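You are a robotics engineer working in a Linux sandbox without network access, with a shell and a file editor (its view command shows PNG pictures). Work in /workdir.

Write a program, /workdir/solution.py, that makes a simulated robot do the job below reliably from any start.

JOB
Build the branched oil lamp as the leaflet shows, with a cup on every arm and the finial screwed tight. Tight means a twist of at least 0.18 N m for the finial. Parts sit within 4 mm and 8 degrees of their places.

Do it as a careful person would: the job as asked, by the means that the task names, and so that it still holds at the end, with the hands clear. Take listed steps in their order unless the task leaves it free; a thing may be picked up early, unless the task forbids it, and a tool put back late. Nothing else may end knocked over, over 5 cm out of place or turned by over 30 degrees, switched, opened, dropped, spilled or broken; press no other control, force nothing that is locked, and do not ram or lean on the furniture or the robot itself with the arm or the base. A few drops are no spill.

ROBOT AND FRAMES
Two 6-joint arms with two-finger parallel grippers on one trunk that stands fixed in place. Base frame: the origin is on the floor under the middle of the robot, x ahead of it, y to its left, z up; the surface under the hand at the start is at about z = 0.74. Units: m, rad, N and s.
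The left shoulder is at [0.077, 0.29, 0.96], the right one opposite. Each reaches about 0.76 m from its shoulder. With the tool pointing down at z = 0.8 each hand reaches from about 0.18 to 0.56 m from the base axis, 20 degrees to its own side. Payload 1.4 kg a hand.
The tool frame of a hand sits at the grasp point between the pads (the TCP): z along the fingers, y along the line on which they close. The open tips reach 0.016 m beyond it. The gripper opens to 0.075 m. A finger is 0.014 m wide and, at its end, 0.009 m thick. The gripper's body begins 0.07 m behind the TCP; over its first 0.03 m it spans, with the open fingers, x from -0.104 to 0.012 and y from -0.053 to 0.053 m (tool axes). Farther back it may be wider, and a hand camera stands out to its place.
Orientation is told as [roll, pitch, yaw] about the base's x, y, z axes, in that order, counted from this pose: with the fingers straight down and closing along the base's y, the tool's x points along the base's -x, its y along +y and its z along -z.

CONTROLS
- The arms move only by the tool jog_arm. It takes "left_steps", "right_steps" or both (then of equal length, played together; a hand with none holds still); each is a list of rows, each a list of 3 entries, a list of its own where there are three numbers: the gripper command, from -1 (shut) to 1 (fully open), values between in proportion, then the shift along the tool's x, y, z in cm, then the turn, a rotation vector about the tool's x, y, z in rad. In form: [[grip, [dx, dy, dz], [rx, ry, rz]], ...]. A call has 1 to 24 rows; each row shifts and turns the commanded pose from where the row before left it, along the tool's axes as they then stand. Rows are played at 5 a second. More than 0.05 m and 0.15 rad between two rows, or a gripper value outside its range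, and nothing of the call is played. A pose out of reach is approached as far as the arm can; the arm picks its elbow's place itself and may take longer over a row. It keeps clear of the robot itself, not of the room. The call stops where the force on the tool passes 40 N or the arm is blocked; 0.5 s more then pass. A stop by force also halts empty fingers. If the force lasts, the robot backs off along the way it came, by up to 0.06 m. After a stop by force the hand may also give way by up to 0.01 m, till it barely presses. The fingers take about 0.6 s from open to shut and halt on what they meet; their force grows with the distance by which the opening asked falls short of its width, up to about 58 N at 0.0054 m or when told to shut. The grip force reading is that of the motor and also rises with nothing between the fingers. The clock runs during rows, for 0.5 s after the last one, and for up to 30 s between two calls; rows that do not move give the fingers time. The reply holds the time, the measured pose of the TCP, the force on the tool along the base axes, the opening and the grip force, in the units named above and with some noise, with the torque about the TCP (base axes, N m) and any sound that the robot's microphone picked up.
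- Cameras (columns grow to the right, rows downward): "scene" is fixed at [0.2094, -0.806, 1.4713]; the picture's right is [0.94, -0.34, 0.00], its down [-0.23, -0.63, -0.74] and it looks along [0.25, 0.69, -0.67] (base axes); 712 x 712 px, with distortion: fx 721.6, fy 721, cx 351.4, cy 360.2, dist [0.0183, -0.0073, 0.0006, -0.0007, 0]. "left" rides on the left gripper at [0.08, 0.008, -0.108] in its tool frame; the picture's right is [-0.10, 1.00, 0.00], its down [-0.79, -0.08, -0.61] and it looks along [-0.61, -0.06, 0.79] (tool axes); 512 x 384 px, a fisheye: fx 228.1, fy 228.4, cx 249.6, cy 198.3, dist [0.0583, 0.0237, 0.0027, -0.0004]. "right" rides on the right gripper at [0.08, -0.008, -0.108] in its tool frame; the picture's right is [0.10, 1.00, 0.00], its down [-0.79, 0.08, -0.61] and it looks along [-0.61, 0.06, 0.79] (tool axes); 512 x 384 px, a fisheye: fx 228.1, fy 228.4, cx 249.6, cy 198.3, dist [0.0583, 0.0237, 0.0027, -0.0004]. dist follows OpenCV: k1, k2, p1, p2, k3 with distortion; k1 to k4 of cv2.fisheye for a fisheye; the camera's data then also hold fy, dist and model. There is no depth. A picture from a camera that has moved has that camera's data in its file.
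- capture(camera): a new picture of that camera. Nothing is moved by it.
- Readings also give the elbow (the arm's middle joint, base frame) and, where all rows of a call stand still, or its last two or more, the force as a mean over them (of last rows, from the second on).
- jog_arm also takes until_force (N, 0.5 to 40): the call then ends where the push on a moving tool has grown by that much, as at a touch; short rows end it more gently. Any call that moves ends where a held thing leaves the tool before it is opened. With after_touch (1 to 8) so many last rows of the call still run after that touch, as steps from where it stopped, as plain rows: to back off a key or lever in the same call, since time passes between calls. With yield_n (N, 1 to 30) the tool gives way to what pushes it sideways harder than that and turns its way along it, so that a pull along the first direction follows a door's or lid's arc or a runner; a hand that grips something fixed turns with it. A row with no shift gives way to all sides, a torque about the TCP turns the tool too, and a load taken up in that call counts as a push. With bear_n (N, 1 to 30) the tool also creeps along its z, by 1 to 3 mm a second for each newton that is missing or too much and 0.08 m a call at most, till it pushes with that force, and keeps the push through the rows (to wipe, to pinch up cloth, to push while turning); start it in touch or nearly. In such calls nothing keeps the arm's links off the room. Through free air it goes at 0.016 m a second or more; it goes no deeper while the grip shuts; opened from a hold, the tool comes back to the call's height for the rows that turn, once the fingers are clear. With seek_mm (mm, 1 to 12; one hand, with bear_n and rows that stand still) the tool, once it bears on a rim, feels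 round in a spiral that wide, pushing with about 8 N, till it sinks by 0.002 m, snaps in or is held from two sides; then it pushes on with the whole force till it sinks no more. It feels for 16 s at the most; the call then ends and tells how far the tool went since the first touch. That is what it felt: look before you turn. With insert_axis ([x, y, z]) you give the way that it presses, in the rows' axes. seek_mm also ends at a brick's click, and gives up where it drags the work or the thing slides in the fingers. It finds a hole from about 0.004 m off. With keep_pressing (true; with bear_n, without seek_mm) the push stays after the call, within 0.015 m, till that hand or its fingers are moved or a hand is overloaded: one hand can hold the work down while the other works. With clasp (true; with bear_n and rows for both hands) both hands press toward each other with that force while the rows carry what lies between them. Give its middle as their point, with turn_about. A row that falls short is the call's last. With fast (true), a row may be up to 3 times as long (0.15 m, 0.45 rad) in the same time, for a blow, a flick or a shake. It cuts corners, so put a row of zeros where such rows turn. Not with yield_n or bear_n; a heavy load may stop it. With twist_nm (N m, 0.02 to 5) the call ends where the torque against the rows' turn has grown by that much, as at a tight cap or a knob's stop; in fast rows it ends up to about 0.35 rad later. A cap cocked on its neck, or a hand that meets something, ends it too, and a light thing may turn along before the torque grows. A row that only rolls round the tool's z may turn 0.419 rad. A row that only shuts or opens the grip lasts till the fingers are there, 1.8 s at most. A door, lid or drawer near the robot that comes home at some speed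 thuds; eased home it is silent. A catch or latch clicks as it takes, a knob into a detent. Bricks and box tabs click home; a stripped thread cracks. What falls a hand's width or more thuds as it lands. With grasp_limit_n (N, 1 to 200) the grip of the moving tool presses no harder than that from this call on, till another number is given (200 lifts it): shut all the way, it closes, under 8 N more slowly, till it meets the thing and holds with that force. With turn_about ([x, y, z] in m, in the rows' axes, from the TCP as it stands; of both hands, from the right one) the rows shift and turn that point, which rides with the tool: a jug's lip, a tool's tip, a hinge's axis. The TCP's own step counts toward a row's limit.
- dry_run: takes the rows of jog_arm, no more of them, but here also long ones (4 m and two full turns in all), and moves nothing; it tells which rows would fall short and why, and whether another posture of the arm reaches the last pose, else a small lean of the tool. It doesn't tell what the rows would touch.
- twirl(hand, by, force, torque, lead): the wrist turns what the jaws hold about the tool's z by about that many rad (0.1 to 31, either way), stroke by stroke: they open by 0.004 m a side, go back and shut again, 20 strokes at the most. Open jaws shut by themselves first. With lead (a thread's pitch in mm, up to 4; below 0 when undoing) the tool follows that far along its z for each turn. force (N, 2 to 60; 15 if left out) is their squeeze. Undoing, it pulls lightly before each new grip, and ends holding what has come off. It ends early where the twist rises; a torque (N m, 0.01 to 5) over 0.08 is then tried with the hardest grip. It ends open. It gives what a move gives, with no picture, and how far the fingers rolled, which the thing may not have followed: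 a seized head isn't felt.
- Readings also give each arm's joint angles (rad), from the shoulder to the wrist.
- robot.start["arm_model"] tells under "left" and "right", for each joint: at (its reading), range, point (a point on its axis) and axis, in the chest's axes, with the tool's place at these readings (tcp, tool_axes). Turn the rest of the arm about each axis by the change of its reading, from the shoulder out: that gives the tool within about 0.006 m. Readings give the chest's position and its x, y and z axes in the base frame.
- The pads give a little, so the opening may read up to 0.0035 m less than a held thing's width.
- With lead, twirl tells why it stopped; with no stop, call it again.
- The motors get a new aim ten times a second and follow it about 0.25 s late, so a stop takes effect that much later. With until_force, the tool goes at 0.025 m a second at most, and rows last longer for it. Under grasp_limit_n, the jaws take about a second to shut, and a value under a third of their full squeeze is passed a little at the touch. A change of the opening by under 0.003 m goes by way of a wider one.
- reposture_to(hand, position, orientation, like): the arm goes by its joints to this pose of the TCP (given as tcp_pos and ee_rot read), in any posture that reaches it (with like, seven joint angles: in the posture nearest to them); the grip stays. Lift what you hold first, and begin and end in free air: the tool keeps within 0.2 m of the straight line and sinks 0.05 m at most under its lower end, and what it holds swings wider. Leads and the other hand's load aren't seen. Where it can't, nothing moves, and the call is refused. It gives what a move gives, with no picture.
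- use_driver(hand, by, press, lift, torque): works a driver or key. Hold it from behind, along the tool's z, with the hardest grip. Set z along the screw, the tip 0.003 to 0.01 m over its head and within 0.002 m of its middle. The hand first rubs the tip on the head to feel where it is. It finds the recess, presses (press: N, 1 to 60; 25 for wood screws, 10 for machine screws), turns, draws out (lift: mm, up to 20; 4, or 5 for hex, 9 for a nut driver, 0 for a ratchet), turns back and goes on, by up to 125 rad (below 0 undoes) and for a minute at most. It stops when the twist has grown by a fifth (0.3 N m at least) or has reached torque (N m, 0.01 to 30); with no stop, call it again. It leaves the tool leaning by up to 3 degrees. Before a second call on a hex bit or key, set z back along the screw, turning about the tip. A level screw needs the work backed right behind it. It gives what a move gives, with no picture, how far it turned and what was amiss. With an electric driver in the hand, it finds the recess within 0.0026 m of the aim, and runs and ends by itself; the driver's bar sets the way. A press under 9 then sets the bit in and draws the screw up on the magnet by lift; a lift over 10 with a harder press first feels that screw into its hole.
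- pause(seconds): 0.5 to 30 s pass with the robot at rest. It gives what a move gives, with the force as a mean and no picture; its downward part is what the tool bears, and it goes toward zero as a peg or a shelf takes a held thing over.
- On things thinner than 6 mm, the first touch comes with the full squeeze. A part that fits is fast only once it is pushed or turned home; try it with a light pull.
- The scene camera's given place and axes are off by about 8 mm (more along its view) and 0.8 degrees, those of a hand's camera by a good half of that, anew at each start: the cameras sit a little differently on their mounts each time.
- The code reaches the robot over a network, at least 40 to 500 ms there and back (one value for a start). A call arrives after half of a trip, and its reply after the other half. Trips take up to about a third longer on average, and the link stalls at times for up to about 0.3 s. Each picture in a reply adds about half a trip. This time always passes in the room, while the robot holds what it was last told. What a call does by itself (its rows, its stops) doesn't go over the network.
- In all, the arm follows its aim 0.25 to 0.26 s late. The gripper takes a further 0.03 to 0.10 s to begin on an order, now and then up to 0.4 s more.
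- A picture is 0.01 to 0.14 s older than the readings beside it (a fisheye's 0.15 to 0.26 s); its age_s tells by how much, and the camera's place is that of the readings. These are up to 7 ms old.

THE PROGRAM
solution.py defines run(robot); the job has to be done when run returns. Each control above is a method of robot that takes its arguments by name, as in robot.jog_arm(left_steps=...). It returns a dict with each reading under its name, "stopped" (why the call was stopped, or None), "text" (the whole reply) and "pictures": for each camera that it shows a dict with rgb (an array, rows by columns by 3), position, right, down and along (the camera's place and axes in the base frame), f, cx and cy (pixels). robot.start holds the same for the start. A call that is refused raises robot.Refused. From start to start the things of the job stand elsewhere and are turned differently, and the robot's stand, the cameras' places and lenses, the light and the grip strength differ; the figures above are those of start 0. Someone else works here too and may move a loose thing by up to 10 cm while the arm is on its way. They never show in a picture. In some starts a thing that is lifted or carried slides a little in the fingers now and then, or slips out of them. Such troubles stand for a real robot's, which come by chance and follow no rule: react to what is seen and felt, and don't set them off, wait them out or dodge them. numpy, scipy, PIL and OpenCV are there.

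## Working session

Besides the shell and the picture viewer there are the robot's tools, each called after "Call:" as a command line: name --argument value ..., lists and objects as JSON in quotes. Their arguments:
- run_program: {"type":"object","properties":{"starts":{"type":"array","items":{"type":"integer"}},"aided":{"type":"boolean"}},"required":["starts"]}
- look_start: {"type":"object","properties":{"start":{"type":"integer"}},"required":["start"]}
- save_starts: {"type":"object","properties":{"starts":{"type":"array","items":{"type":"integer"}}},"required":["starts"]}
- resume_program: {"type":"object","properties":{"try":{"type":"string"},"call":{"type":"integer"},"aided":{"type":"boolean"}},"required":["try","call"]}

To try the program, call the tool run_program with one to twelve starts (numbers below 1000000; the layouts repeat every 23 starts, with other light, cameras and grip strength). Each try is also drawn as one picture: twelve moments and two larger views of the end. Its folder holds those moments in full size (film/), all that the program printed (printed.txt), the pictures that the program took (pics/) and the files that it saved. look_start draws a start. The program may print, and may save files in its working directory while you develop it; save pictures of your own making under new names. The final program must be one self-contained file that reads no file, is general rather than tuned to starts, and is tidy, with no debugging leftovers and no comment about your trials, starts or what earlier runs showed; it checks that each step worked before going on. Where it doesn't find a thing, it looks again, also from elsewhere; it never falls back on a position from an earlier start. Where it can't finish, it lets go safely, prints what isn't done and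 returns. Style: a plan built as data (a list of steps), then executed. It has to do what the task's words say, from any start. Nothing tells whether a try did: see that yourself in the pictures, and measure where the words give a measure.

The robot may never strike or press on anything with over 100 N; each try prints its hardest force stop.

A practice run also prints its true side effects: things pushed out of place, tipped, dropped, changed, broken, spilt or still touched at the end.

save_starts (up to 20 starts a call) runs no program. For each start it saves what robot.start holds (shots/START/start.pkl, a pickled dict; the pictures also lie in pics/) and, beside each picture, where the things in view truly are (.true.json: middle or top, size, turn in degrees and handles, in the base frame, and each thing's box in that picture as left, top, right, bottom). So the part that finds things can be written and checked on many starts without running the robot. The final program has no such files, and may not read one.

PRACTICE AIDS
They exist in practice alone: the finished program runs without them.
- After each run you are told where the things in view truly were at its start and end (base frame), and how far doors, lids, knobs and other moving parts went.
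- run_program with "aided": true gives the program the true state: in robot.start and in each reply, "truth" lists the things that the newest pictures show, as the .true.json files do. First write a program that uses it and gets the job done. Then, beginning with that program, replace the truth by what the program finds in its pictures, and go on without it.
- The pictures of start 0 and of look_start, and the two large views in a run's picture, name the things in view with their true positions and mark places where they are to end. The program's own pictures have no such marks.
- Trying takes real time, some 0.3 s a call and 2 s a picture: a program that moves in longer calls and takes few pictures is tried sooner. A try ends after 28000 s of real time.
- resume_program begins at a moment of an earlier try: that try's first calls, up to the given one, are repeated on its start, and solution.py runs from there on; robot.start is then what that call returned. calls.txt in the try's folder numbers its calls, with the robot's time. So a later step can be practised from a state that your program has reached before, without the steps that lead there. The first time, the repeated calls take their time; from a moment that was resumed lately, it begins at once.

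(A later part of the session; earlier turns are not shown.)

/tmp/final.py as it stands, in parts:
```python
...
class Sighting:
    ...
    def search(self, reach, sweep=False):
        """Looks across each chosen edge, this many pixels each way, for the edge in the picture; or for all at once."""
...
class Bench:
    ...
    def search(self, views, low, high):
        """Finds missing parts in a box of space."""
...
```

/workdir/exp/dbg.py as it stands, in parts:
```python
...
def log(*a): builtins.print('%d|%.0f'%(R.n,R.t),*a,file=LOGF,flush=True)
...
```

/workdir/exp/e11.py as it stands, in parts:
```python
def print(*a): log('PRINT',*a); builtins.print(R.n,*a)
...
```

View /workdir/runs/033_start147/film.png

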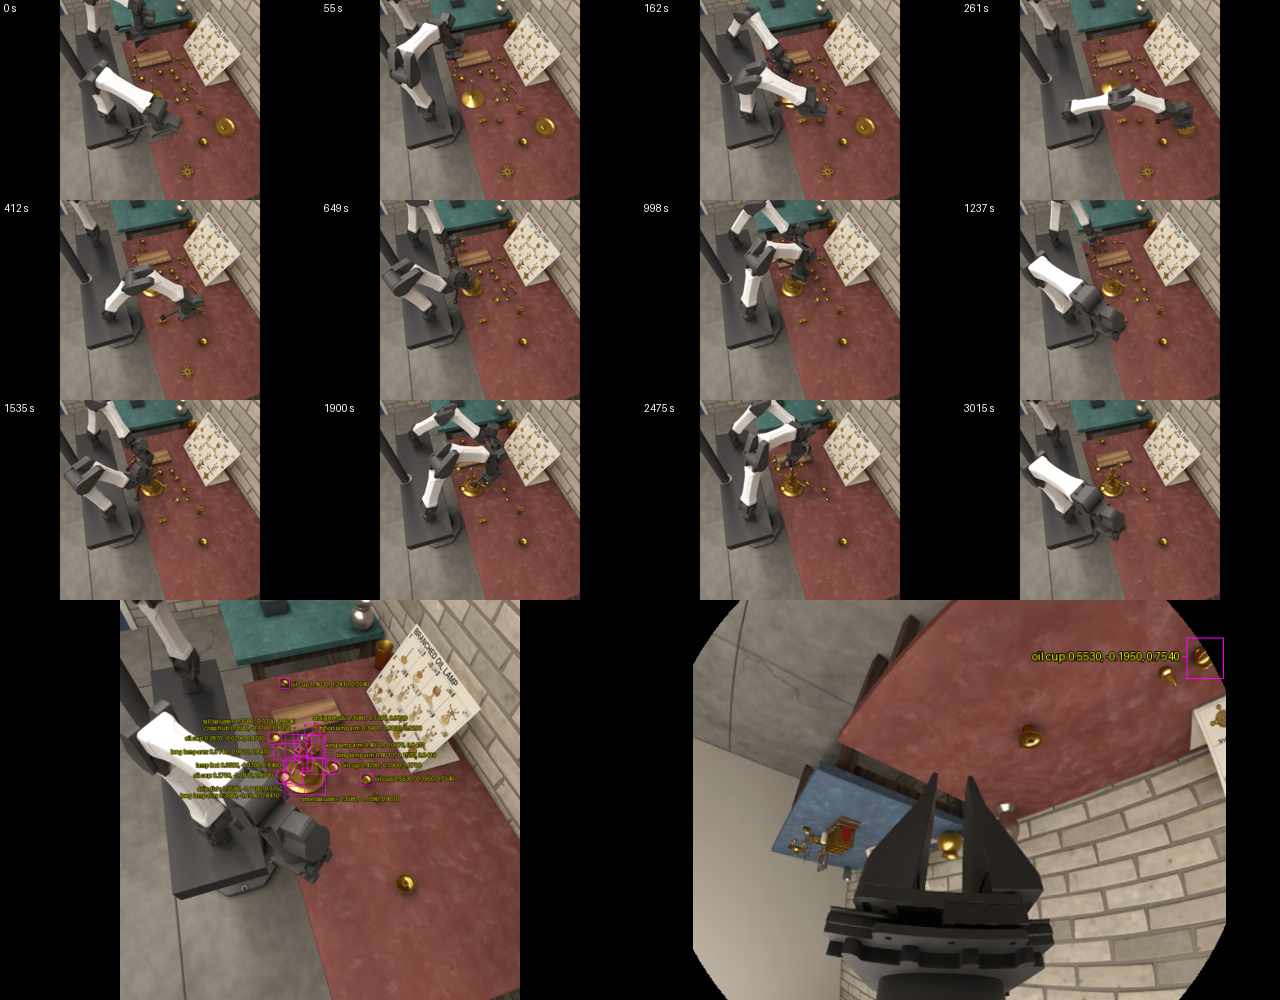

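```bash
cd /workdir && grep -ah "plugged" runs/03[123]_start*/log.txt | awk '{print}' | wc -l; python3 - <<'E'
import glob,re,numpy as np
rows=[]
for f in sorted(glob.glob('runs/0[23][0-9]_start*/log.txt')):
    if int(f[5:8])<28: continue
    L=open(f,errors='replace').read().split('\n')
    for i,l in enumerate(L):
        if ' plugged ' in l:
            v=np.array(re.search(r'\[(.*)\]',l).group(1).split(),float)
            fit=L[i-1]
            kind='short' if 'short arm' in fit else 'long'
            # outcome
            out='?'
            for m in L[i+1:i+14]:
                if ' tap ' in m or ' off ' in m: out='retry';break
                if 'does not sit' in m: out='FAIL';break
                if '==' in m or 'done real' in m: out='ok';break
            taps=0
            for m in L[i-1::-1]:
                if ' tap ' in m: taps+=1
                if '  off ' in m: break
            rows.append((f[5:17],l.split('|')[0],kind,v,out,taps,fit))
print(len(rows))
for r in rows:
    v=r[3]
    if np.hypot(*v[:2])>2.0 or r[4]!='ok' or abs(v[5])>5: print(r[0],r[1],r[2],v,r[4],r[5],re.findall(r's=\S+',r[6]))
import collections
print(collections.Counter((r[2],r[5]) for r in rows))
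E
ls runs/033_start147/ov | tr '\n' ' ' | cut -c1-1500
```

```text
208
435
028_start70/ 945 short [-0.59  0.73  7.89 -3.08 -6.44  1.31] retry 1 ['s=0.67/66,0.79/58', 's=0.76/31,0.52/93']
028_start71/ 1453 short [ 3.86  0.08 -0.2   0.01 -2.56 -0.89] ok 2 ['s=0.59/33,0.17/1', 's=0.80/36,0.63/52']
028_start71/ 1490 short [ 1.97 -2.47  2.01  0.55  0.28 -1.67] ok 1 ['s=0.64/61,0.62/28', 's=0.64/18,0.46/88']
028_start72/ 336 long [-8.1  -0.21 -0.83 -0.13  1.66  1.5 ] ok 2 ['s=0.50/39,0.21/15', 's=0.47/73,0.48/134']
028_start72/ 414 long [-0.41 -0.47  4.29 -0.5   1.11  0.39] retry 1 ['s=1.00/4,0.89/132', 's=0.64/93,0.71/99']
028_start81/ 588 long [-0.26  1.43 10.13 -4.58 -3.76  0.68] retry 1 ['s=0.46/47,0.48/32', 's=0.41/44,0.84/160']
028_start84/ 693 long [ 0.04 -4.63  7.97  2.19  0.46 -0.78] retry 1 ['s=0.37/63,0.68/41', 's=0.30/39,0.55/102']
028_start84/ 704 long [ 2.53 -1.6  -0.3   2.17  0.76 -1.07] ok 1 ['s=0.53/42,0.38/29', 's=0.30/27,0.62/112']
028_start84/ 1194 short [ 5.75 -0.35 -1.11 -0.17 -5.62 -1.81] ok 1 ['s=0.29/48,0.40/10', 's=0.84/44,0.67/78']
028_start86/ 521 long [ 2.07 -0.3   3.08 -0.33 -0.6  -0.62] ? 6 ['s=0.00/0,0.34/126', 's=0.61/114,0.68/100']
028_start86/ 671 long [-0.96 -1.86  7.55 -0.14  1.55  0.75] retry 10 ['s=0.10/57,0.00/0', 's=0.77/47,0.52/80']
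028_start86/ 719 long [-0.99 -2.39  2.26 -0.48  0.56  0.6 ] ok 10 ['s=0.48/63,1.00/3', 's=0.62/63,0.63/84']
028_start86/ 791 long [-2.42 -2.52 -0.95  0.72 -2.01  0.02] ok 1 ['s=0.49/40,0.46/33', 's=0.19/52,0.73/87']
028_start86/ 1174 short [ 1.5  -1.72  1.73 -0.16  0.19 -3.93] ok 5 ['s=0.37/24,1.00/10', 's=0.72/42,0.78/76']
029_start108 768 long [-1.38 -1.78  0.28 -0.32  1.58  0.04] ok 1 ['s=0.71/54,0.43/60', 's=0.69/148,0.47/64']
029_start96/ 544 long [ 2.03 -0.86 -0.24 -0.35 -1.29 -0.06] ok 1 ['s=0.62/52,0.79/15', 's=0.57/30,0.51/111']
029_start96/ 870 short [ 2.09  0.45  1.61 -0.15 -0.67 -2.42] ok 3 ['s=0.72/23,0.00/0', 's=0.88/34,0.75/75']
029_start97/ 590 long [-0.25 -2.22  1.01 -1.6  -0.   -0.47] ok 1 ['s=0.42/59,0.78/31', 's=0.35/64,0.60/140']
029_start97/ 630 long [ 1.43  2.03 -0.61  1.15 -1.84 -0.57] ok 1 ['s=0.75/41,0.69/14', 's=0.79/144,0.80/114']
029_start97/ 1035 short [-0.78  0.32  7.35 -0.43  0.5   2.48] retry 1 ['s=0.54/19,0.41/21', 's=0.79/104,0.66/77']
029_start97/ 1080 short [-2.01  0.49  1.42  0.09 -0.29  0.27] ok 1 ['s=0.72/65,0.77/34', 's=0.16/16,0.42/63']
029_start97/ 1119 short [ 1.88 -0.96  0.89  0.38 -1.3   1.08] ok 1 ['s=0.69/49,0.69/49', 's=0.69/111,0.69/123']
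029_start98/ 611 long [1.5  1.37 0.04 0.63 0.64 0.1 ] ok 1 ['s=0.73/43,0.66/21', 's=0.44/44,0.75/148']
029_start98/ 1002 short [2.05 0.38 0.54 0.13 0.66 0.25] ok 5 ['s=0.00/0,0.07/2', 's=0.78/37,0.83/76']
029_start99/ 597 long [ 3.14 -2.72  4.94 -2.81 -0.63  0.86] retry 1 ['s=0.58/58,0.84/20', 's=0.31/57,0.46/135']
029_start99/ 996 short [ 2.18 -0.21  0.47  0.02  0.54  0.31] ok 1 ['s=0.71/7,0.00/2', 's=0.79/32,0.76/80']
030_start102 368 long [ 1.22  1.65  0.83 -0.24 -1.1  -0.64] ok 1 ['s=1.00/4,0.55/71', 's=0.90/127,0.64/86']
030_start102 405 long [-4.46 -1.39 15.5  -0.99  4.3   0.12] retry 1 ['s=0.79/5,0.75/64', 's=0.25/93,0.65/131']
030_start102 570 long [ 1.75 -0.19 -2.73  0.09  1.34  0.33] FAIL 1 ['s=0.53/59,0.69/15', 's=0.19/20,0.51/98']
030_start102 656 long [-1.76  1.65  2.52  0.51 -1.14  0.7 ] FAIL 1 ['s=0.31/59,0.60/50', 's=0.21/38,0.40/102']
030_start102 777 long [-2.13 -0.26 -0.76  0.05  1.5  -0.15] ok 1 ['s=0.69/53,0.61/49', 's=0.51/171,0.63/123']
030_start103 632 long [-1.79 -0.58  7.78  0.62  0.8   1.3 ] retry 2 ['s=0.42/42,0.23/27', 's=0.52/107,0.56/101']
030_start106 554 long [ 1.58  1.5   2.57  0.05 -0.79  1.42] ok 1 ['s=0.00/0,0.43/109', 's=0.74/97,0.42/40']
030_start106 721 long [-0.95  1.42 -0.13  0.36  0.39  0.86] FAIL 1 ['s=0.60/36,0.44/13', 's=0.41/64,0.71/125']
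030_start106 1607 short [-3.88 -0.32 -0.46 -0.32 -1.    0.57] ok 1 ['s=0.75/38,0.59/54', 's=0.34/101,0.41/56']
030_start106 1643 short [ 2.13 -0.06  0.8   1.35  0.46 -0.3 ] ok 2 ['s=0.46/65,0.86/34', 's=0.44/73,0.43/74']
030_start112 599 long [-1.4   1.43 -0.59 -1.06 -0.13  0.55] ok 1 ['s=0.90/50,0.67/39', 's=0.76/165,0.88/89']
030_start112 636 long [-0.62  2.2   5.07 -0.86  1.26 -1.1 ] retry 1 ['s=0.59/61,0.73/57', 's=0.55/49,0.51/101']
030_start112 649 long [-1.46  3.99  6.78 -0.97  0.42 -0.88] retry 1 ['s=0.49/59,1.00/17', 's=0.60/51,0.82/172']
030_start113 528 long [ 1.18 -0.94  0.98 -3.91 -4.8  -1.05] FAIL 1 ['s=0.66/64,0.71/20', 's=0.29/36,0.45/114']
030_start113 670 long [ 2.   -0.73 -0.46 -0.35 -0.66  0.78] ok 1 ['s=0.51/39,0.87/18', 's=0.18/33,0.54/119']
030_start114 646 long [-2.53  0.52 -2.06 -0.94  0.4   0.21] ok 1 ['s=0.72/42,0.37/40', 's=0.64/156,0.62/148']
031_start118 598 long [-4.08 -1.21 11.37  1.47  5.24  2.1 ] retry 3 ['s=0.36/46,0.43/16', 's=0.29/36,0.73/161']
031_start118 643 long [16.53  9.79 -3.98  1.22 -0.65 -1.21] FAIL 3 ['s=0.49/39,0.54/12', 's=1.00/5,0.72/141']
031_start118 786 long [ 3.51 -1.15  3.25 -1.17  4.09  1.37] retry 3 ['s=0.71/27,0.17/42', 's=0.76/161,0.74/158']
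031_start118 800 long [-4.62  4.08  6.39 -1.09  0.46 -3.26] retry 4 ['s=0.89/33,0.39/28', 's=0.67/178,0.30/129']
031_start118 813 long [-4.7   3.1   3.43 -0.81  3.35  1.46] retry 3 ['s=0.28/16,0.60/61', 's=0.74/164,0.77/161']
031_start118 826 long [-1.58  1.28  6.16 -2.15  1.2   0.09] ok 3 ['s=0.01/2,0.49/16', 's=0.81/130,0.46/98']
031_start118 940 long [ 0.06  0.1   0.33  1.93 -1.59  0.83] FAIL 4 ['s=0.73/56,0.70/35', 's=0.81/148,0.77/167']
031_start118 1400 short [ 2.92  0.38  0.66  0.16  0.51 -0.61] ok 1 ['s=0.00/0,0.02/2', 's=0.91/62,0.57/86']
031_start124 382 long [ 1.78 -1.    0.15 -0.41 -1.08  0.14] ok 1 ['s=0.00/0,0.65/43', 's=0.78/133,0.81/77']
031_start124 707 long [-0.94 -1.47  7.77  0.99  1.79  1.2 ] retry 3 ['s=0.40/42,0.22/49', 's=0.21/22,0.71/165']
031_start124 720 long [ 0.93 -2.94  5.21  0.88  0.96  1.96] retry 3 ['s=0.45/42,0.47/5', 's=0.04/2,0.79/153']
031_start124 733 long [-5.54 -5.6  -0.37 -2.08  4.23 -0.63] ok 3 ['s=0.58/46,0.47/23', 's=0.37/22,0.46/155']
031_start124 775 long [-2.17  5.82  3.16  1.49  4.43  0.49] ok 3 ['s=0.32/40,0.53/55', 's=0.71/158,0.79/158']
031_start124 1132 short [-4.61 -0.38  1.01 -0.2   0.23 -0.68] ok 3 ['s=0.26/47,0.59/21', 's=0.52/33,0.49/95']
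031_start125 453 long [ 2.09 -0.56  0.45 -0.37 -0.46 -0.25] ok 11 ['s=0.83/14,0.61/107', 's=0.63/101,0.64/91']
031_start125 544 long [-0.05  2.75  2.97  0.95 -0.8   0.03] retry 3 ['s=0.16/43,0.23/22', 's=0.31/48,0.55/152']
031_start125 557 long [-2.11  3.35  2.25  1.61  1.03 -0.89] ok 3 ['s=0.18/55,0.43/59', 's=0.60/56,0.74/113']
031_start128 667 long [-0.84  3.8   6.12 -0.93 -2.36  0.42] retry 3 ['s=0.76/63,0.57/58', 's=0.70/169,0.57/150']
031_start128 679 long [ 0.01 -0.05  4.29  0.98 -0.48 -0.07] retry 3 ['s=0.00/0,0.26/42', 's=0.79/118,0.20/101']
031_start128 729 long [-2.86  2.86 -1.34 -1.36 -0.77  0.7 ] ok 3 ['s=0.24/44,0.62/37', 's=0.19/38,0.38/135']
031_start128 803 long [ 3.43  0.81  3.54 -1.01  0.53 -0.31] retry 3 ['s=0.34/53,0.33/44', 's=0.61/174,0.66/57']
031_start128 1057 short [ 3.16  1.22  0.4  -0.14  0.6   0.14] ok 2 ['s=0.59/6,0.67/3', 's=0.42/40,0.64/28']
031_start128 1134 short [-3.27 -0.75  2.14 -0.97  0.68  1.55] ok 6 ['s=0.68/10,0.66/53', 's=0.42/8,0.54/127']
031_start131 396 long [ 2.31  0.66 -0.64 -0.31 -0.32  0.09] ok 7 ['s=0.00/0,0.17/43', 's=0.80/127,0.38/81']
031_start131 638 long [-2.12 -5.22  6.51 -0.55 -3.4  -0.38] retry 3 ['s=0.61/36,0.23/59', 's=0.63/122,0.68/143']
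031_start131 650 long [-1.19 -5.57 -0.03 -2.87 -0.02 -1.46] ok 3 ['s=0.64/33,0.00/0', 's=0.44/105,0.39/77']
031_start131 691 long [-9.31  2.82  2.61 -0.66  5.73  0.62] ok 3 ['s=0.48/42,0.50/60', 's=0.77/150,0.61/180']
031_start131 731 long [ 2.14 -1.98  1.45 -1.1  -2.93  2.05] ok 3 ['s=0.05/24,0.69/63', 's=0.72/164,0.66/130']
031_start131 777 long [-7.17 -9.94  0.02 -0.01 -2.37 -6.55] FAIL 12 ['s=0.76/64,0.64/38', 's=0.72/144,0.66/139']
031_start131 928 long [-2.09 -3.    1.61  0.14 -1.98 -1.26] retry 12 ['s=0.59/57,0.84/54', 's=0.17/148,0.24/130']
031_start131 942 long [-2.83  0.46  9.03  1.21  6.56 -0.85] retry 3 ['s=0.44/46,0.15/5', 's=0.64/142,0.69/145']
031_start131 961 long [ 8.14  0.29  9.76  1.07  0.74 -1.73] retry 6 ['s=0.63/56,0.54/11', 's=0.61/145,0.58/122']
031_start131 1109 long [-3.15 -2.63  7.94  0.58  1.83  2.94] retry 7 ['s=0.73/61,0.56/52', 's=0.27/153,0.47/179']
031_start131 1132 long [-3.85 -2.63  9.35  2.16  2.55  0.4 ] retry 12 ['s=0.57/61,0.79/39', 's=0.69/176,0.62/141']
031_start131 1150 long [-1.57  0.13  3.12 -0.83 -5.61 -0.92] retry 4 ['s=0.15/61,0.36/51', 's=0.70/151,0.54/168']
031_start131 1302 long [11.93  2.72  0.02  0.26  2.11 -7.08] FAIL 12 ['s=0.47/56,0.61/46', 's=0.67/150,0.58/82']
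031_start133 555 long [-1.05  4.98  7.54 -0.7  -0.98  1.36] retry 4 ['s=0.38/61,0.74/63', 's=0.28/44,0.56/149']
031_start133 571 long [-0.66 -3.85  0.5  -1.98 -1.22 -1.19] ok 6 ['s=0.63/55,0.00/0', 's=0.47/25,0.74/162']
031_start133 698 long [ 1.67  2.87  3.51 -6.02  3.23 -0.22] retry 5 ['s=0.28/64,0.45/49', 's=0.69/157,0.65/93']
031_start133 714 long [-0.43 -2.25  7.18 -0.27  2.87  1.66] retry 4 ['s=0.24/73,0.00/0', 's=0.73/168,0.50/139']
031_start133 995 short [ 4.03  0.58  0.32 -0.14  0.73  2.33] ok 1 ['s=0.00/0,0.00/0', 's=0.73/40,0.56/81']
031_start133 1085 short [ 0.35 -0.63 -1.3  -0.42  1.5   2.58] FAIL 20 ['s=0.00/0,0.65/54', 's=0.37/33,0.32/123']
031_start136 676 long [-1.72  4.19  3.85  2.09  2.4   0.79] retry 10 ['s=0.12/37,0.68/60', 's=0.62/131,0.50/34']
032_start139 903 short [-2.87  0.11  3.04  0.06  2.33 -0.76] ok 1 ['s=0.00/0,0.53/39', 's=0.72/87,0.54/62']
032_start140 269 long [-0.82  1.23  3.66  0.66  0.7  -0.38] retry 9 ['s=0.00/0,0.90/72', 's=0.56/149,0.72/145']
032_start140 398 long [-0.11 -0.6   3.67 -0.45  0.09 -0.56] retry 1 ['s=0.87/16,0.46/100', 's=0.66/89,0.66/91']
032_start140 410 long [ 0.15 -0.44  4.68 -0.33  0.13 -0.42] retry 1 ['s=0.69/15,0.74/144', 's=0.63/90,0.70/101']
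032_start142 922 short [ 2.17  0.44  0.83 -0.17  0.95 -0.21] ok 5 ['s=0.00/0,0.00/0', 's=0.80/43,0.70/81']
032_start143 526 long [ 1.93  0.97  0.44 -0.1  -2.08 -0.99] ok 1 ['s=0.89/2,0.90/10', 's=0.67/99,0.80/76']
032_start143 965 short [ 4.5   0.42  1.04  0.    0.7  -1.93] ok 1 ['s=0.00/0,0.00/2', 's=0.77/37,0.39/82']
032_start145 273 long [ 0.12 -2.37  1.39 -0.41  0.71 -0.47] ok 7 ['s=0.00/0,0.39/94', 's=0.81/156,0.88/72']
033_start146 391 long [-1.51 -1.43  3.25 -0.6   1.57 -1.27] retry 1 ['s=1.00/7,0.57/60', 's=0.80/101,0.66/131']
033_start146 1020 short [ 5.13 -0.23  0.35 -0.47 -2.26 -0.95] ok 8 ['s=0.44/40,1.00/3', 's=0.68/37,0.79/84']
033_start147 917 short [ 1.25  5.39  2.    0.38 -1.05  8.55] FAIL 9 ['s=0.51/22,0.48/79', 's=0.89/93,0.15/23']
033_start148 945 short [ 2.39 -0.14  0.66  0.05  0.32 -1.23] ok 5 ['s=1.00/2,0.00/0', 's=0.68/32,0.75/62']
033_start149 862 short [ 2.99  0.33  0.22 -0.29  1.11 -1.85] ok 8 ['s=0.79/19,0.00/0', 's=0.57/35,0.66/81']
033_start150 393 long [ 1.85 -0.88  0.68 -0.03 -0.34  0.65] ok 2 ['s=0.00/0,0.56/42', 's=0.83/132,0.58/83']
033_start150 892 short [ 1.26 -0.27  3.93 -0.05  0.63 -0.37] retry 1 ['s=0.33/10,0.32/15', 's=0.69/72,0.75/74']
033_start150 905 short [-4.09 -0.08  0.7  -0.06  1.34  0.55] ok 2 ['s=1.00/4,0.99/17', 's=0.54/35,0.39/63']
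033_start151 912 short [ 2.22 -0.09  0.25  0.09  0.4   0.42] ok 1 ['s=0.33/3,0.00/0', 's=0.63/34,0.78/73']
033_start153 880 short [ 2.6  -0.18  0.99 -0.4   0.62 -1.52] ok 1 ['s=0.54/23,0.00/1', 's=0.89/87,0.76/80']
Counter({('long', 1): 196, ('short', 1): 82, ('long', 3): 47, ('long', 4): 21, ('long', 2): 18, ('short', 3): 18, ('short', 2): 9, ('short', 5): 8, ('long', 5): 6, ('long', 7): 6, ('long', 6): 5, ('long', 12): 5, ('long', 10): 3, ('short', 8): 3, ('long', 11): 2, ('short', 6): 1, ('short', 20): 1, ('short', 4): 1, ('long', 15): 1, ('long', 9): 1, ('short', 9): 1})
0055.jpg 0059.jpg 0061.jpg 0065.jpg 0068.jpg 0074.jpg 0079.jpg 0081.jpg 0093.jpg 0097.jpg 0101.jpg 0108.jpg 0111.jpg 0114.jpg 0123.jpg 0134.jpg 0144.jpg 0148.jpg 0151.jpg 0156.jpg 0161.jpg 0164.jpg 0170.jpg 0181.jpg 0190.jpg 0194.jpg 0199.jpg 0206.jpg 0209.jpg 0212.jpg 0219.jpg 0228.jpg 0238.jpg 0242.jpg 0245.jpg 0250.jpg 0253.jpg 0257.jpg 0259.jpg 0268.jpg 0273.jpg 0277.jpg 0285.jpg 0293.jpg 0298.jpg 0302.jpg 0304.jpg 0311.jpg 0315.jpg 0322.jpg 0328.jpg 0330.jpg 0335.jpg 0338.jpg 0342.jpg 0344.jpg 0353.jpg 0358.jpg 0362.jpg 0369.jpg 0377.jpg 0382.jpg 0386.jpg 0388.jpg 0396.jpg 0399.jpg 0407.jpg 0426.jpg 0431.jpg 0439.jpg 0442.jpg 0448.jpg 0452.jpg 0454.jpg 0459.jpg 0462.jpg 0466.jpg 0469.jpg 0475.jpg 0479.jpg 0482.jpg 0489.jpg 0495.jpg 0500.jpg 0504.jpg 0507.jpg 0513.jpg 0516.jpg 0522.jpg 0526.jpg 0528.jpg 0533.jpg 0535.jpg 0539.jpg 0542.jpg 0548.jpg 0552.jpg 0555.jpg 0563.jpg 0568.jpg 0573.jpg 0579.jpg 0584.jpg 0591.jpg 0594.jpg 0598.jpg 0607.jpg 0618.jpg 0628.jpg 0632.jpg 0635.jpg 0641.jpg 0646.jpg 0649.jpg 0657.jpg 0667.jpg 0671.jpg 0673.jpg 0678.jpg 0681.jpg 0684.jpg 0690.jpg 0701.jpg 0707.jpg 0711.jpg 0716.jpg 0718.jpg 0721.jpg 0727.jpg 0737.jpg 0741.jpg 0745.jpg 0765.jpg 0767.jpg 0774.jpg 0777.jpg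 0780.jpg 0787.jpg 0800.jpg 0804.jpg 0806.jpg 0810.jpg 0815.jpg 0818.jpg 0825.jpg 0837.jpg 0842.jpg 0845.jpg 0852.jpg 0854.jpg 0861.jpg 0864.jpg 0866.jpg 0872.jpg 0874.jpg 0878.jpg 0880.jpg 0889.jpg 0893.jpg 0896.jpg 0902.jpg 0917.jpg 0922.jpg 0929.jpg 0944.jpg 0949.jpg 0957.j
```

```bash
cd /workdir && cat ovs.py vw.py; sed -n 1,400p src/plan.py
```

```text
import cv2,numpy as np,glob,sys
# ovs.py RUN start:n,n,n ... [-w width]
run=sys.argv[1]; rows=[]; W=512
for a in sys.argv[2:]:
    if a.startswith('w='): W=int(a[2:]); continue
    s,ns=a.split(':')
    for n in ns.split(','):
        for f in sorted(glob.glob(f'/workdir/runs/{run}_start{s}/ov/{int(n):04d}*.jpg'))[:1]:
            im=cv2.imread(f)[:,:W]; rows.append(np.pad(im,((0,0),(0,W-im.shape[1]),(0,0))))
k=max(1536//W,1)
while len(rows)%k: rows.append(rows[0]*0)
cv2.imwrite('v/m.png',np.vstack([np.hstack(rows[i:i+k]) for i in range(0,len(rows),k)]))
import sys,cv2,glob,numpy as np
run=sys.argv[1]; ims=[]
for n in map(int,sys.argv[2:]):
    f=sorted(glob.glob(f'/workdir/runs/{run}/views/*.png'),key=lambda f:abs(int(f[-8:-4])-n))[0]
    im=cv2.imread(f)[...,:3].copy(); cv2.putText(im,f[-8:-4],(5,20),0,0.6,(0,255,255),2); ims.append(im)
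while len(ims)%3 and len(ims)>3: ims.append(ims[0]*0)
cv2.imwrite('/workdir/v/m.png',np.vstack([np.hstack(ims[i:i+3]) for i in range(0,len(ims),3)]))


# ---------------------------------------------------------------- where the parts belong

ROD_TOP = 0.218
HEIGHTS = {'dish': 0.024, 'short baluster': 0.046, 'cross hub': 0.076, 'tall baluster': 0.094,
           'straight hub': 0.154, 'bowl': 0.172, 'finial': 0.2086}
HUBS = {'long arm': ('cross hub', 4), 'short arm': ('straight hub', 2)}
REACH = {'long arm': 0.085, 'short arm': 0.0486}


def turns(n):
    return pose(spin(2, np.arange(n) * 2 * np.pi / n))


def lead(kind):
    """How far above its seat a part first meets its host."""
    return ROD_TOP - HEIGHTS[kind] if kind in HEIGHTS else 0.0157 if kind in HUBS else 0.0075


def hover(kind):
    """How far above its host a part is brought through free air."""
    return 0.009 if kind == 'finial' else 0.025


def looseness(kind):
    """How far a mounted part may lie off its seat. Those on the rod lie flat on each other."""
    return spread((0.6, 0.6, 1.5), (0.4, 0.4, 4) if kind in HEIGHTS else (2, 2, 4))


def free_seats(bench, kind):
    """The hosts that have room for a part, and the poses that it may take on them."""
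    if kind in HEIGHTS:
        seats = shift(z=HEIGHTS[kind]) @ turns(4 if 'hub' in kind else 72)
        return [(rod, seat) for rod in bench.mounted('rod') for seat in seats]
    if kind in HUBS:
        seats = turns(HUBS[kind][1]) @ shift(x=SOCKET / 1000, z=0.018)
        return [(hub, seat) for hub in bench.mounted(HUBS[kind][0]) for seat in seats
                if all(gap(seat, arm.at)[0] > 0.012 for arm in hub.guests)]
    return [(arm, shift(x=reach, z=0.0245) @ turn) for name, reach in REACH.items() for arm in bench.mounted(name)
            for turn in turns(72) if not arm.guests]


def handy(kind, place):
    """The straight hub has to point ahead and to the left: then the right hand reaches both of its sockets."""
    return kind != 'straight hub' or place[0, 0] * place[1, 0] > 0


# ---------------------------------------------------------------- choosing grasps

SLACK = 0.007                       # how much wider than a part the fingers open to let it go
STROKE = 2.3                        # how far the wrist turns the finial in one go
STANDOFF = 0.06                     # how far before a grasp the careful moves begin


class Stop:
    """Tool poses, one for each candidate of a plan, where a hand has to stand clear of obstacles.

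    Obstacles without a table are given in a part's axes, and only the gripper counts against them."""
    HOPELESS, LEAST, ENOUGH = -0.003, 0.002, 0.008

    def __init__(self, hand, tools, width, obstacles):
        self.hand, self.tools, self.width, self.obstacles = hand, tools, np.minimum(width, Hand.OPEN), obstacles

    def strain(self, index, grace):
        """How awkward the poses are for the arm; infinite where it can't stand."""
        if not self.obstacles.table:
            return 0.0
        tools = self.tools[index]
        q, room = self.hand.rough_joints(tools)
        room = room + min(20 * grace, 0.06)
        lowest = (tools[:, 2, :3] @ CORNERS.T).min(1) + tools[:, 2, 3] - np.abs(tools[:, 2, 1]) * self.width[index] / 2
        return np.where((room > 0.08) & (lowest > TABLE), 0.03 / np.maximum(room - 0.04, 0.04)
                        + 0.1 * np.abs(q[:, 4] - np.pi / 2), np.inf)

    def room(self, index):
        hand, tools, width = self.hand, self.tools[index], self.width[index]
        if not self.obstacles.table:
            return self.obstacles.room(gripper(hand.side, tools, width), self.ENOUGH, self.HOPELESS)
        q = hand.joints(tools)[0]
        return np.minimum(self.obstacles.room(hand.solids(q, width), self.ENOUGH, self.HOPELESS),
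                          hand.off_trunk(q, width, self.ENOUGH, self.HOPELESS))


def sift(cost, stops, wanted=10, patience=4000, grace=0.0):
    """The candidates that pass all stops, with that much grace, the best first, and their costs."""
    index = np.nonzero(np.isfinite(cost))[0]
    cost = cost[index]
    for stop in stops:
        cost = cost + stop.strain(index, grace) / np.sqrt(len(stops))
        index, cost = index[np.isfinite(cost)], cost[np.isfinite(cost)]
    room, tried = np.zeros(len(index)), np.arange(min(patience, len(index)))
    ranks = np.argsort(cost)[tried + ((tried / patience) ** 2 * (len(index) - len(tried))).astype(int)]
    for batch in np.split(ranks, [50, 150, 300, 600, 1000, 1500, 2200, 3000]):
        room[batch] = Stop.ENOUGH
        for stop in stops:
            batch = batch[room[batch] > Stop.LEAST]
            if len(batch):
                room[batch] = np.minimum(room[batch], stop.room(index[batch]) + grace)
        if (room > Stop.LEAST).sum() >= 3 * wanted or (room > 0.005).sum() >= wanted:
            break
    cost = cost + 0.0025 / np.maximum(room, 1e-6)
    passed = np.nonzero(room > Stop.LEAST)[0]
    passed = passed[np.argsort(cost[passed])]
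    return index[passed], cost[passed]


class Snug(Stop):
    """The fingers on a part, or drawn back from it: they may come as close as they like, but must not touch."""

    def __init__(self, hand, thing, grasps, back=0.0):
        skin = apply(inv(thing.place), skin_of([member.solid for member in thing.family]))
        super().__init__(hand, drawn_back(grasps.tools, back), grasps.width + (SLACK - 0.002 if back else 0.002),
                         Obstacles((skin, 0), table=False))

    def room(self, index):
        room = self.obstacles.room(gripper(self.hand.side, self.tools[index], self.width[index]), 0.001, -0.006) + 0.0005
        return np.where(room > 0, self.ENOUGH, self.LEAST + room)


def grasps_on(bench, thing, firm, count):
    """Grasps on a part where it lies. Those near a pinch that has led to a setback cost more.

    A part that has fallen over is best taken from the side of its top, so that it can be stood up again."""
    grasps = Grasps.drawn(thing.kind, bench.rng, firm, thing.place, count)
    grasps.cost += 1.5 * thing.fallen * np.maximum(grasps.tools[:, 2, 2] + 0.7, 0)
    for kind, pinch in bench.mishaps:
        grasps.cost += 0.4 * (kind == thing.kind) * (np.linalg.norm(grasps.pinch - pinch, axis=1) < 0.008)
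    return grasps


def taking(bench, hand, thing, grasps, grace=0.0):
    """The stops of a hand that takes a part from where it is; with grace, it may come that much closer to things."""
    tools, obstacles = thing.place @ grasps.start, bench.obstacles().wider(-grace)
    return [Stop(hand, drawn_back(tools, back), grasps.opening, obstacles) for back in (0, STANDOFF, 0.025)] + [
        Snug(hand, thing, grasps), Stop(hand, moved(tools, 0.04 * EZ), grasps.width, bench.obstacles(thing.family))]


class Mount:
    """How parts get mounted: with which grasps, on which seats, and let go how far above them.

    Once a part is on the rod, the hand may pivot about its pads, so that the rod passes the gripper's body."""
    PIVOT_HEIGHT = 0.16

    def __init__(self, hand, kind, grasps, hosts, seats, drop, pivot):
        self.hand, self.kind, self.grasps, self.hosts, self.seats = hand, kind, grasps, hosts, seats
        self.drop, self.pivot, self.cost = drop, pivot, grasps.cost + 25 * drop + 0.4 * (pivot != 0) + 0.3 * np.abs(pivot)

    def __getitem__(self, k):
        columns = self.hosts, self.seats, self.drop, self.pivot
        return Mount(self.hand, self.kind, self.grasps[k], *(np.asarray(column)[k] for column in columns))

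    @classmethod
    def drawn(cls, bench, hand, kind, grasps):
        free = [(host, seat) for host, seat in free_seats(bench, kind) if handy(kind, host.place @ seat)]
        hosts, seats = map(np.array, zip(*free))
        rng, n, low = bench.rng, len(grasps), HEIGHTS.get(kind, 1) < 0.1
        which = rng.integers(0, len(seats), n)
        drop = low * np.maximum(rng.uniform(-0.03, 0.04, n), 0)
        lean = np.arctan2(-grasps.tools[:, 2, 0], -grasps.tools[:, 2, 2])
        pivot = low * (rng.random(n) < 0.7) * (lean - rng.uniform(0.98, 1.25, n))
        return cls(hand, kind, grasps, hosts[which], seats[which], drop, pivot)

    @property
    def turning(self):
        """The height over its seat at which the hand pivots about the part."""
        return np.maximum(self.PIVOT_HEIGHT - HEIGHTS.get(self.kind, 1) - self.grasps.pinch[..., 2], self.drop)

    def aim(self, height, turn=np.eye(4)):
        """The tool's pose with the held part at a height over its seat."""
        return moved(self.hosts.place @ self.seats, height * EZ) @ turn @ self.hand.grasp

    @property
    def height(self):
        """How far the held part is above its seat."""
        return (self.hand.tool - self.aim(0))[2, 3]

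    @property
    def mouth(self):
        """Where the part first meets its host."""
        return (self.hosts.place @ self.seats)[:3, 3] + lead(self.kind) * (self.kind not in HUBS) * EZ

    def path(self):
        """Points all over the arm and the part, wherever they go while it is mounted."""
        tools = [stop.tools[0] for stop in self[None].stops(self.hand.load, None) if type(stop) is Stop]
        return skin_of([solid for q in self.hand.joints(np.array(tools))[0] for solid in self.hand.bulk(q)])

    def stops(self, thing, obstacles):
        places = {host: host.place for host in set(self.hosts)}
        seats = np.reshape([places[host] for host in self.hosts], (-1, 4, 4)) @ self.seats
        hand, grasps, after, turning = self.hand, self.grasps, self.grasps.pivoted(self.pivot), self.turning

        def stop(grasps, height, back=0.0, slack=0.0, turn=0.0):
            tools = drawn_back(moved(seats, np.multiply.outer(height, EZ)) @ pose(spin(2, -turn)) @ grasps.tools, back)
            return Stop(hand, tools, grasps.width + slack, obstacles)

        finial = self.kind == 'finial'
        stops = [stop(after, self.drop + 0.001 * finial, slack=SLACK), stop(grasps, lead(self.kind) + hover(self.kind))]
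        if finial:
            stops += [stop(grasps, 0.003, slack=SLACK, turn=share * STROKE) for share in (1.1, 0.75, 0.5, 0.25)]
        else:
            stops += [stop(grasps, turning), stop(after, turning), stop(after, (turning + self.drop) / 2),
                      stop(after, self.drop, 0.02, SLACK), stop(after, self.drop, 0.045, SLACK)]
        if self.kind in HUBS:                       # the rod must not stand between the fingers
            stops.append(stop(after, self.drop, slack=-after.width))
        return stops + [Snug(hand, thing, after, back) for back in (0, 0.012, 0.024)]


def plan_mounts(bench, hand, thing, grasps, grace, stops=(), wanted=10):
    """Ways to mount a part with some of these grasps, which also pass some more stops; the best first.

    Once the part is in the hand, the margin that was kept for errors of the grasp may be used up."""
    mounts = Mount.drawn(bench, hand, thing.kind, grasps)
    stops = mounts.stops(thing, bench.obstacles([thing])) + list(stops)
    index, mounts.cost = sift(mounts.cost, stops, wanted, grace=min(grace + 0.0025 * (thing.host is hand), 0.0045))
    return [(cost, mounts[k]) for k, cost in zip(index, mounts.cost)]


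def plan_direct(bench, hand, thing, grace):
    """Ways for one hand to mount a part, after picking it up if it has not yet."""
    if thing.host is hand:
        return plan_mounts(bench, hand, thing, hand.hold.as_held(hand).repeated(4000), grace) if hand.hold.firm else []
    grasps = grasps_on(bench, thing, True, 40000)
    return plan_mounts(bench, hand, thing, grasps, grace, taking(bench, hand, thing, grasps))


class Laden(Stop):
    """A stop at which the part in the hand has to be clear of the obstacles too."""

    def __init__(self, hand, thing, places, grasps, obstacles):
        super().__init__(hand, places @ grasps.tools, grasps.width, obstacles)
        self.places, self.shape = places, thing.shape

    def room(self, index):
        cargo = self.obstacles.room([(self.shape, self.places[index])], self.ENOUGH + 0.004, self.LEAST)
        return np.minimum(super().room(index), cargo - 0.004)


def any_grasps(bench, hand, thing, grace=0.0):
    """Grasps by which a part can be lifted, or the one by which it is held; and the stops on the way to them."""
    if thing.host is hand:
        return hand.hold.as_held(hand).repeated(1), []
    grasps = grasps_on(bench, thing, False, 80000)
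    return grasps, taking(bench, hand, thing, grasps, grace)


def plan_pass(bench, giver, thing, grace):
    """A way to pass a part to the other hand, which can then mount it: the two grasps and the part's place in the air."""
    gives, stops = any_grasps(bench, giver, thing)
    if stops and not len(sift(gives.cost, stops, 1, 1500)[0]):
        return None
    mounts = plan_mounts(bench, giver.other, thing, Grasps.drawn(thing.kind, bench.rng, True), grace, wanted=5)
    for take in [way.grasps for _, way in mounts[:1] + mounts[1::4][:2 if stops else 8]]:
        bulk = [solid for back in (0, 0.015, 0.03, STANDOFF) for width in (take.width, take.opening)
                for solid in gripper(giver.other.side, drawn_back(take.tools, back), width)]
        near = Obstacles((skin_of(bulk), 0.002 if stops else 0.0), table=False)
        apart = [Stop(giver, drawn_back(gives.tools, back), gives.width + SLACK, near) for back in (0, 0.015, 0.04)]
        for k in sift(gives.cost, apart[:1] + stops + apart[1:], 4, 1500)[0][:9:3]:
            place = meeting(bench, giver, thing, gives[k], take)
            if place is not None:
                return gives[k], take, place
    return None


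def meeting(bench, giver, thing, give, take, n=100000):
    """The best place at which both hands can hold a part at once, and to which the taker finds its way, if there is one."""
    rng, taker, obstacles = bench.rng, giver.other, bench.obstacles([thing]).wider(0.012)
    R, middles = Rotation.random(n, rng).as_matrix(), rng.uniform((0.26, -0.12, 0.07), (0.54, 0.3, 0.3), (n, 3))
    places = pose(R, middles + TABLE * EZ - R @ thing.shape.middle)
    places = places[taker.rough_joints(places @ take.tools)[1] > 0.12]
    places = places[giver.rough_joints(places @ give.tools)[1] > 0.12]
    stops = [Stop(hand, drawn_back(places @ grasp.tools, back), np.full(len(places), grasp.opening), obstacles)
             for hand, grasp, back in ((taker, take, 0), (giver, give, 0.05), (taker, take, STANDOFF))]
    stops.append(Laden(giver, thing, places, give.repeated(len(places)), obstacles))
    routes = 0
    for place in places[sift(3 * places[:, 2, 3], stops, 8, 600)[0]]:
        q = {hand: hand.joints(place @ grasp.tools)[0] for hand, grasp in ((giver, give), (taker, take))}
        limbs = {hand: Obstacles((skin_of(hand.solids(q[hand])), 0), table=False) for hand in q}
        if routes < 5 and all(limbs[hand.other].room(hand.solids(q[hand][None])[-len(LIMBS):])[0] > 0.02 for hand in q):
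            routes, before = routes + 1, taker.joints(drawn_back(place @ take.tools, STANDOFF))[0]
            if taker.route(before, bench.obstacles([thing]) + limbs[giver].wider(0.008)) is not None:
                return place
    return None


# ---------------------------------------------------------------- making room

SWAY = 0.02 * EY                    # how far the lamp slides to and fro while it is turned


def workplace(bench):
    """Where the lamp is best built: the right hand reaches all its seats there, and the left hand the cups'."""
    shape, at = bench.clutter.top
    spots = np.c_[np.arange(0.36, 0.5, 0.002), np.full(70, -0.11), np.full(70, TABLE)]
    rims = spots[:, None] + 0.074 * spin(2, np.arange(12) * np.pi / 6)[:, :, 0] - 0.02 * EZ
    return spots[(shape.depth(apply(inv(at), rims)) < 0).all(1).argmax()]


def lamp_zones(bench):
    """The room that the lamp needs, round the workplace and on its way there: lines on the table, and their radii."""
    return [(workplace(bench), workplace(bench), 0.115), (bench.lamp.at[:3, 3], workplace(bench), 0.088)]


def approach_zone(thing):
    """The room that the nearer hand needs to get at a part."""
    toward = min((shoulder(side) - thing.middle for side in SIDES), key=np.linalg.norm)
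    return thing.middle, thing.middle + 0.3 * toward, 0.075


def leeway(zones, points):
    """How far the points lie outside these zones."""
    distances = []
    for start, end, radius in zones:
        way, offsets = (end - start)[:2], (points - start)[..., :2]
        along = np.clip(offsets @ way / (way @ way + 1e-9), 0, 1)
        distances.append(np.linalg.norm(offsets - along[..., None] * way, axis=-1) - radius)
    return np.min(distances, 0)


def free_spots(bench, thing, zones, count):
    """Spots on the table, outside the zones, that have room for a part and are handy for its hand; and their costs.

    Arms reach the right hand by way of the left one; cups may wait on either side till the lamp has arms."""
    rng, (top, at), radius = bench.rng, bench.clutter.top, thing.shape.radius
    waits = thing.kind == 'cup' and not bench.mounted('long arm')
    sides = SIDES[:1] if thing.kind in HUBS else SIDES if waits else SIDES[1:]
    spots = rng.uniform((0.2, -0.62, TABLE), (0.62, 0.62, TABLE), (20000, 3))
    others = np.vstack([skin_of(bench.solids([thing])), bench.clutter.points])
    free = cKDTree(others[:, :2]).query(spots[:, :2])[0] - radius
    edge = (top.skin[:, :2].max(0) - np.abs(apply(inv(at), spots)[:, :2])).min(1) - radius
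    aside = leeway(zones, spots) - radius
    far = np.min([np.abs(np.linalg.norm((spots - shoulder(side))[:, :2], axis=1) - 0.34) for side in sides], 0)
    cost = 12 * np.maximum(far - 0.06, 0) + 25 * np.maximum(0.05 - free, 0) + 15 * np.maximum(0.06 - aside, 0)
    cost += np.linalg.norm(spots - thing.middle, axis=1) + 20 * np.maximum(0.04 - edge, 0)
    cost += 100 * ((free < 0.008) | (edge < 0.005) | (aside < 0.01))
    chosen = np.argsort(cost)[(max((cost < 100).sum(), 50) * rng.random(count) ** 3).astype(int)]
    return spots[chosen], cost[chosen]


def resting_places(bench, thing, zones, grasps):
    """Free places on the table for a part in these grasps: their poses, leans and costs.

    An arm is laid on its side, best with its top toward the left shoulder: then that hand can pass it on by its peg.
    The other parts stand. Both may be let go with a lean, if they then settle by themselves.
    At need, a fallen part is laid down again, and one that is in hand is set down just as it hangs in the fingers."""
    rng, shape, count = bench.rng, thing.shape, len(grasps)
    (spots, cost), (yaws, rolls) = free_spots(bench, thing, zones, count), spin(2, rng.uniform(-np.pi, np.pi, (2, count)))
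    R, leans = yaws.copy(), np.zeros(count)
    if thing.kind in HUBS:
        side, leans = rng.integers(0, 2, count), np.maximum(rng.uniform(-0.8, 0.9, count), 0)
        R = R @ np.array([swing(down, -EZ) for down in shape.rests[:2]])[side]
        away = (R[:, :2, 2] * unit((spots - shoulder('left'))[:, :2])).sum(1)
        R, cost = R @ spin(0, np.sign(shape.rests[side, 1]) * leans), cost + 1.5 * np.maximum(away + 0.2, 0)
    elif thing.fallen:
        rests, lying = np.array([swing(down, -EZ) for down in shape.rests if down[2] > -0.6]), rng.random(count) < 0.4
        leans = ~lying * np.clip(rng.uniform(-0.2, 1.3, count), 0, 1) * (0.45 if shape.radius < 0.03 else 0.3)
        R = R @ np.where(lying[:, None, None], rests[rng.integers(0, len(rests), count)], spin(0, leans) @ rolls)
        cost = cost + lying * (3 + R[:, 0, 2] - R[:, 2, 2])
    anyhow = (rng.random(count) < 0.1) & bool(thing.host)
    R[anyhow] = (yaws @ DOWN @ inv(grasps.tools)[:, :3, :3])[anyhow]
    p, lift = spots - R @ shape.middle, anyhow * rng.uniform(0, 0.02, count)
    p[:, 2] = TABLE + lift - (R[:, 2] @ shape.skin[ConvexHull(shape.skin).vertices].T).min(1)
    return pose(R, p), leans * ~anyhow, cost + np.where(anyhow, 6 + 100 * lift, leans)


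def lain(thing, place, lean):
    """Where a part comes to rest that is let go with some lean."""
    if lean:
        skin, rests = thing.shape.skin, thing.shape.rests[:2] if thing.kind in HUBS else -EZ[None]
        touch, down = apply(place, skin[(skin @ place[2, :3]).argmin()]), rests[(rests @ place[2, :3]).argmin()]
        place = shift(*touch) @ pose(swing(place[:3, :3] @ down, -EZ)) @ shift(*-touch) @ place
        place[2, 3] = TABLE - (skin @ place[2, :3]).min()
    return place


def plan_stagings(bench, hand, thing, zones, grace=0.0):
    """Ways for a hand to put a part somewhere handier: cost, grasp, place, and how far it leans there."""
    (grasps, stops), obstacles = any_grasps(bench, hand, thing, grace), bench.obstacles([thing])
    index, cost = sift(grasps.cost, stops, 30) if stops else ([0], np.zeros(1))
    if not len(index):
        return []
    which = bench.rng.integers(0, len(index), 30000)
    grasps = grasps[index][which]
    places, leans, extra = resting_places(bench, thing, zones, grasps)
    lift = 0.004 if thing.host else 0.002
    stops = [Stop(hand, drawn_back(moved(places, lift * EZ) @ grasps.tools, back), grasps.width + SLACK, obstacles)
             for back in (0, 0.045)] + [Laden(hand, thing, moved(places, 0.03 * EZ), grasps, obstacles)]
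    return [(c, grasps[k], places[k], leans[k]) for k, c in zip(*sift(cost[which] + extra, stops, 5))]


def askew(place):
    """How far the lamp is turned from standing with its arms crosswise to the robot, as the hands reach them best."""
    return np.abs(wrap(4 * np.arctan2(place[..., 1, 0], place[..., 0, 0]) - np.pi)) / 4


def plan_slides(bench, hand):
    """Ways for a hand to slide the lamp to the workplace by its rod: cost, grasp and the place where it ends."""
    foot, obstacles = bench.lamp, bench.obstacles(bench.lamp.family)
    grasps = Grasps.drawn('foot', bench.rng, True, foot.at)
    turn = bench.rng.uniform(-0.8, 0.8, len(grasps))
```

```bash
cd /workdir && python3 ovs.py 033 w=1536 147:896,902,917 && cp v/m.png v/a.png; python3 - <<'E'
import glob
print([f[-8:-4] for f in sorted(glob.glob('/workdir/runs/033_start147/views/*.png')) if 885<int(f[-8:-4])<945])
E
```

```text
['0888', '0889', '0893', '0894', '0896', '0899', '0900', '0902', '0916', '0917', '0921', '0922', '0925', '0927', '0929', '0931', '0933', '0935', '0937', '0940', '0944']
```

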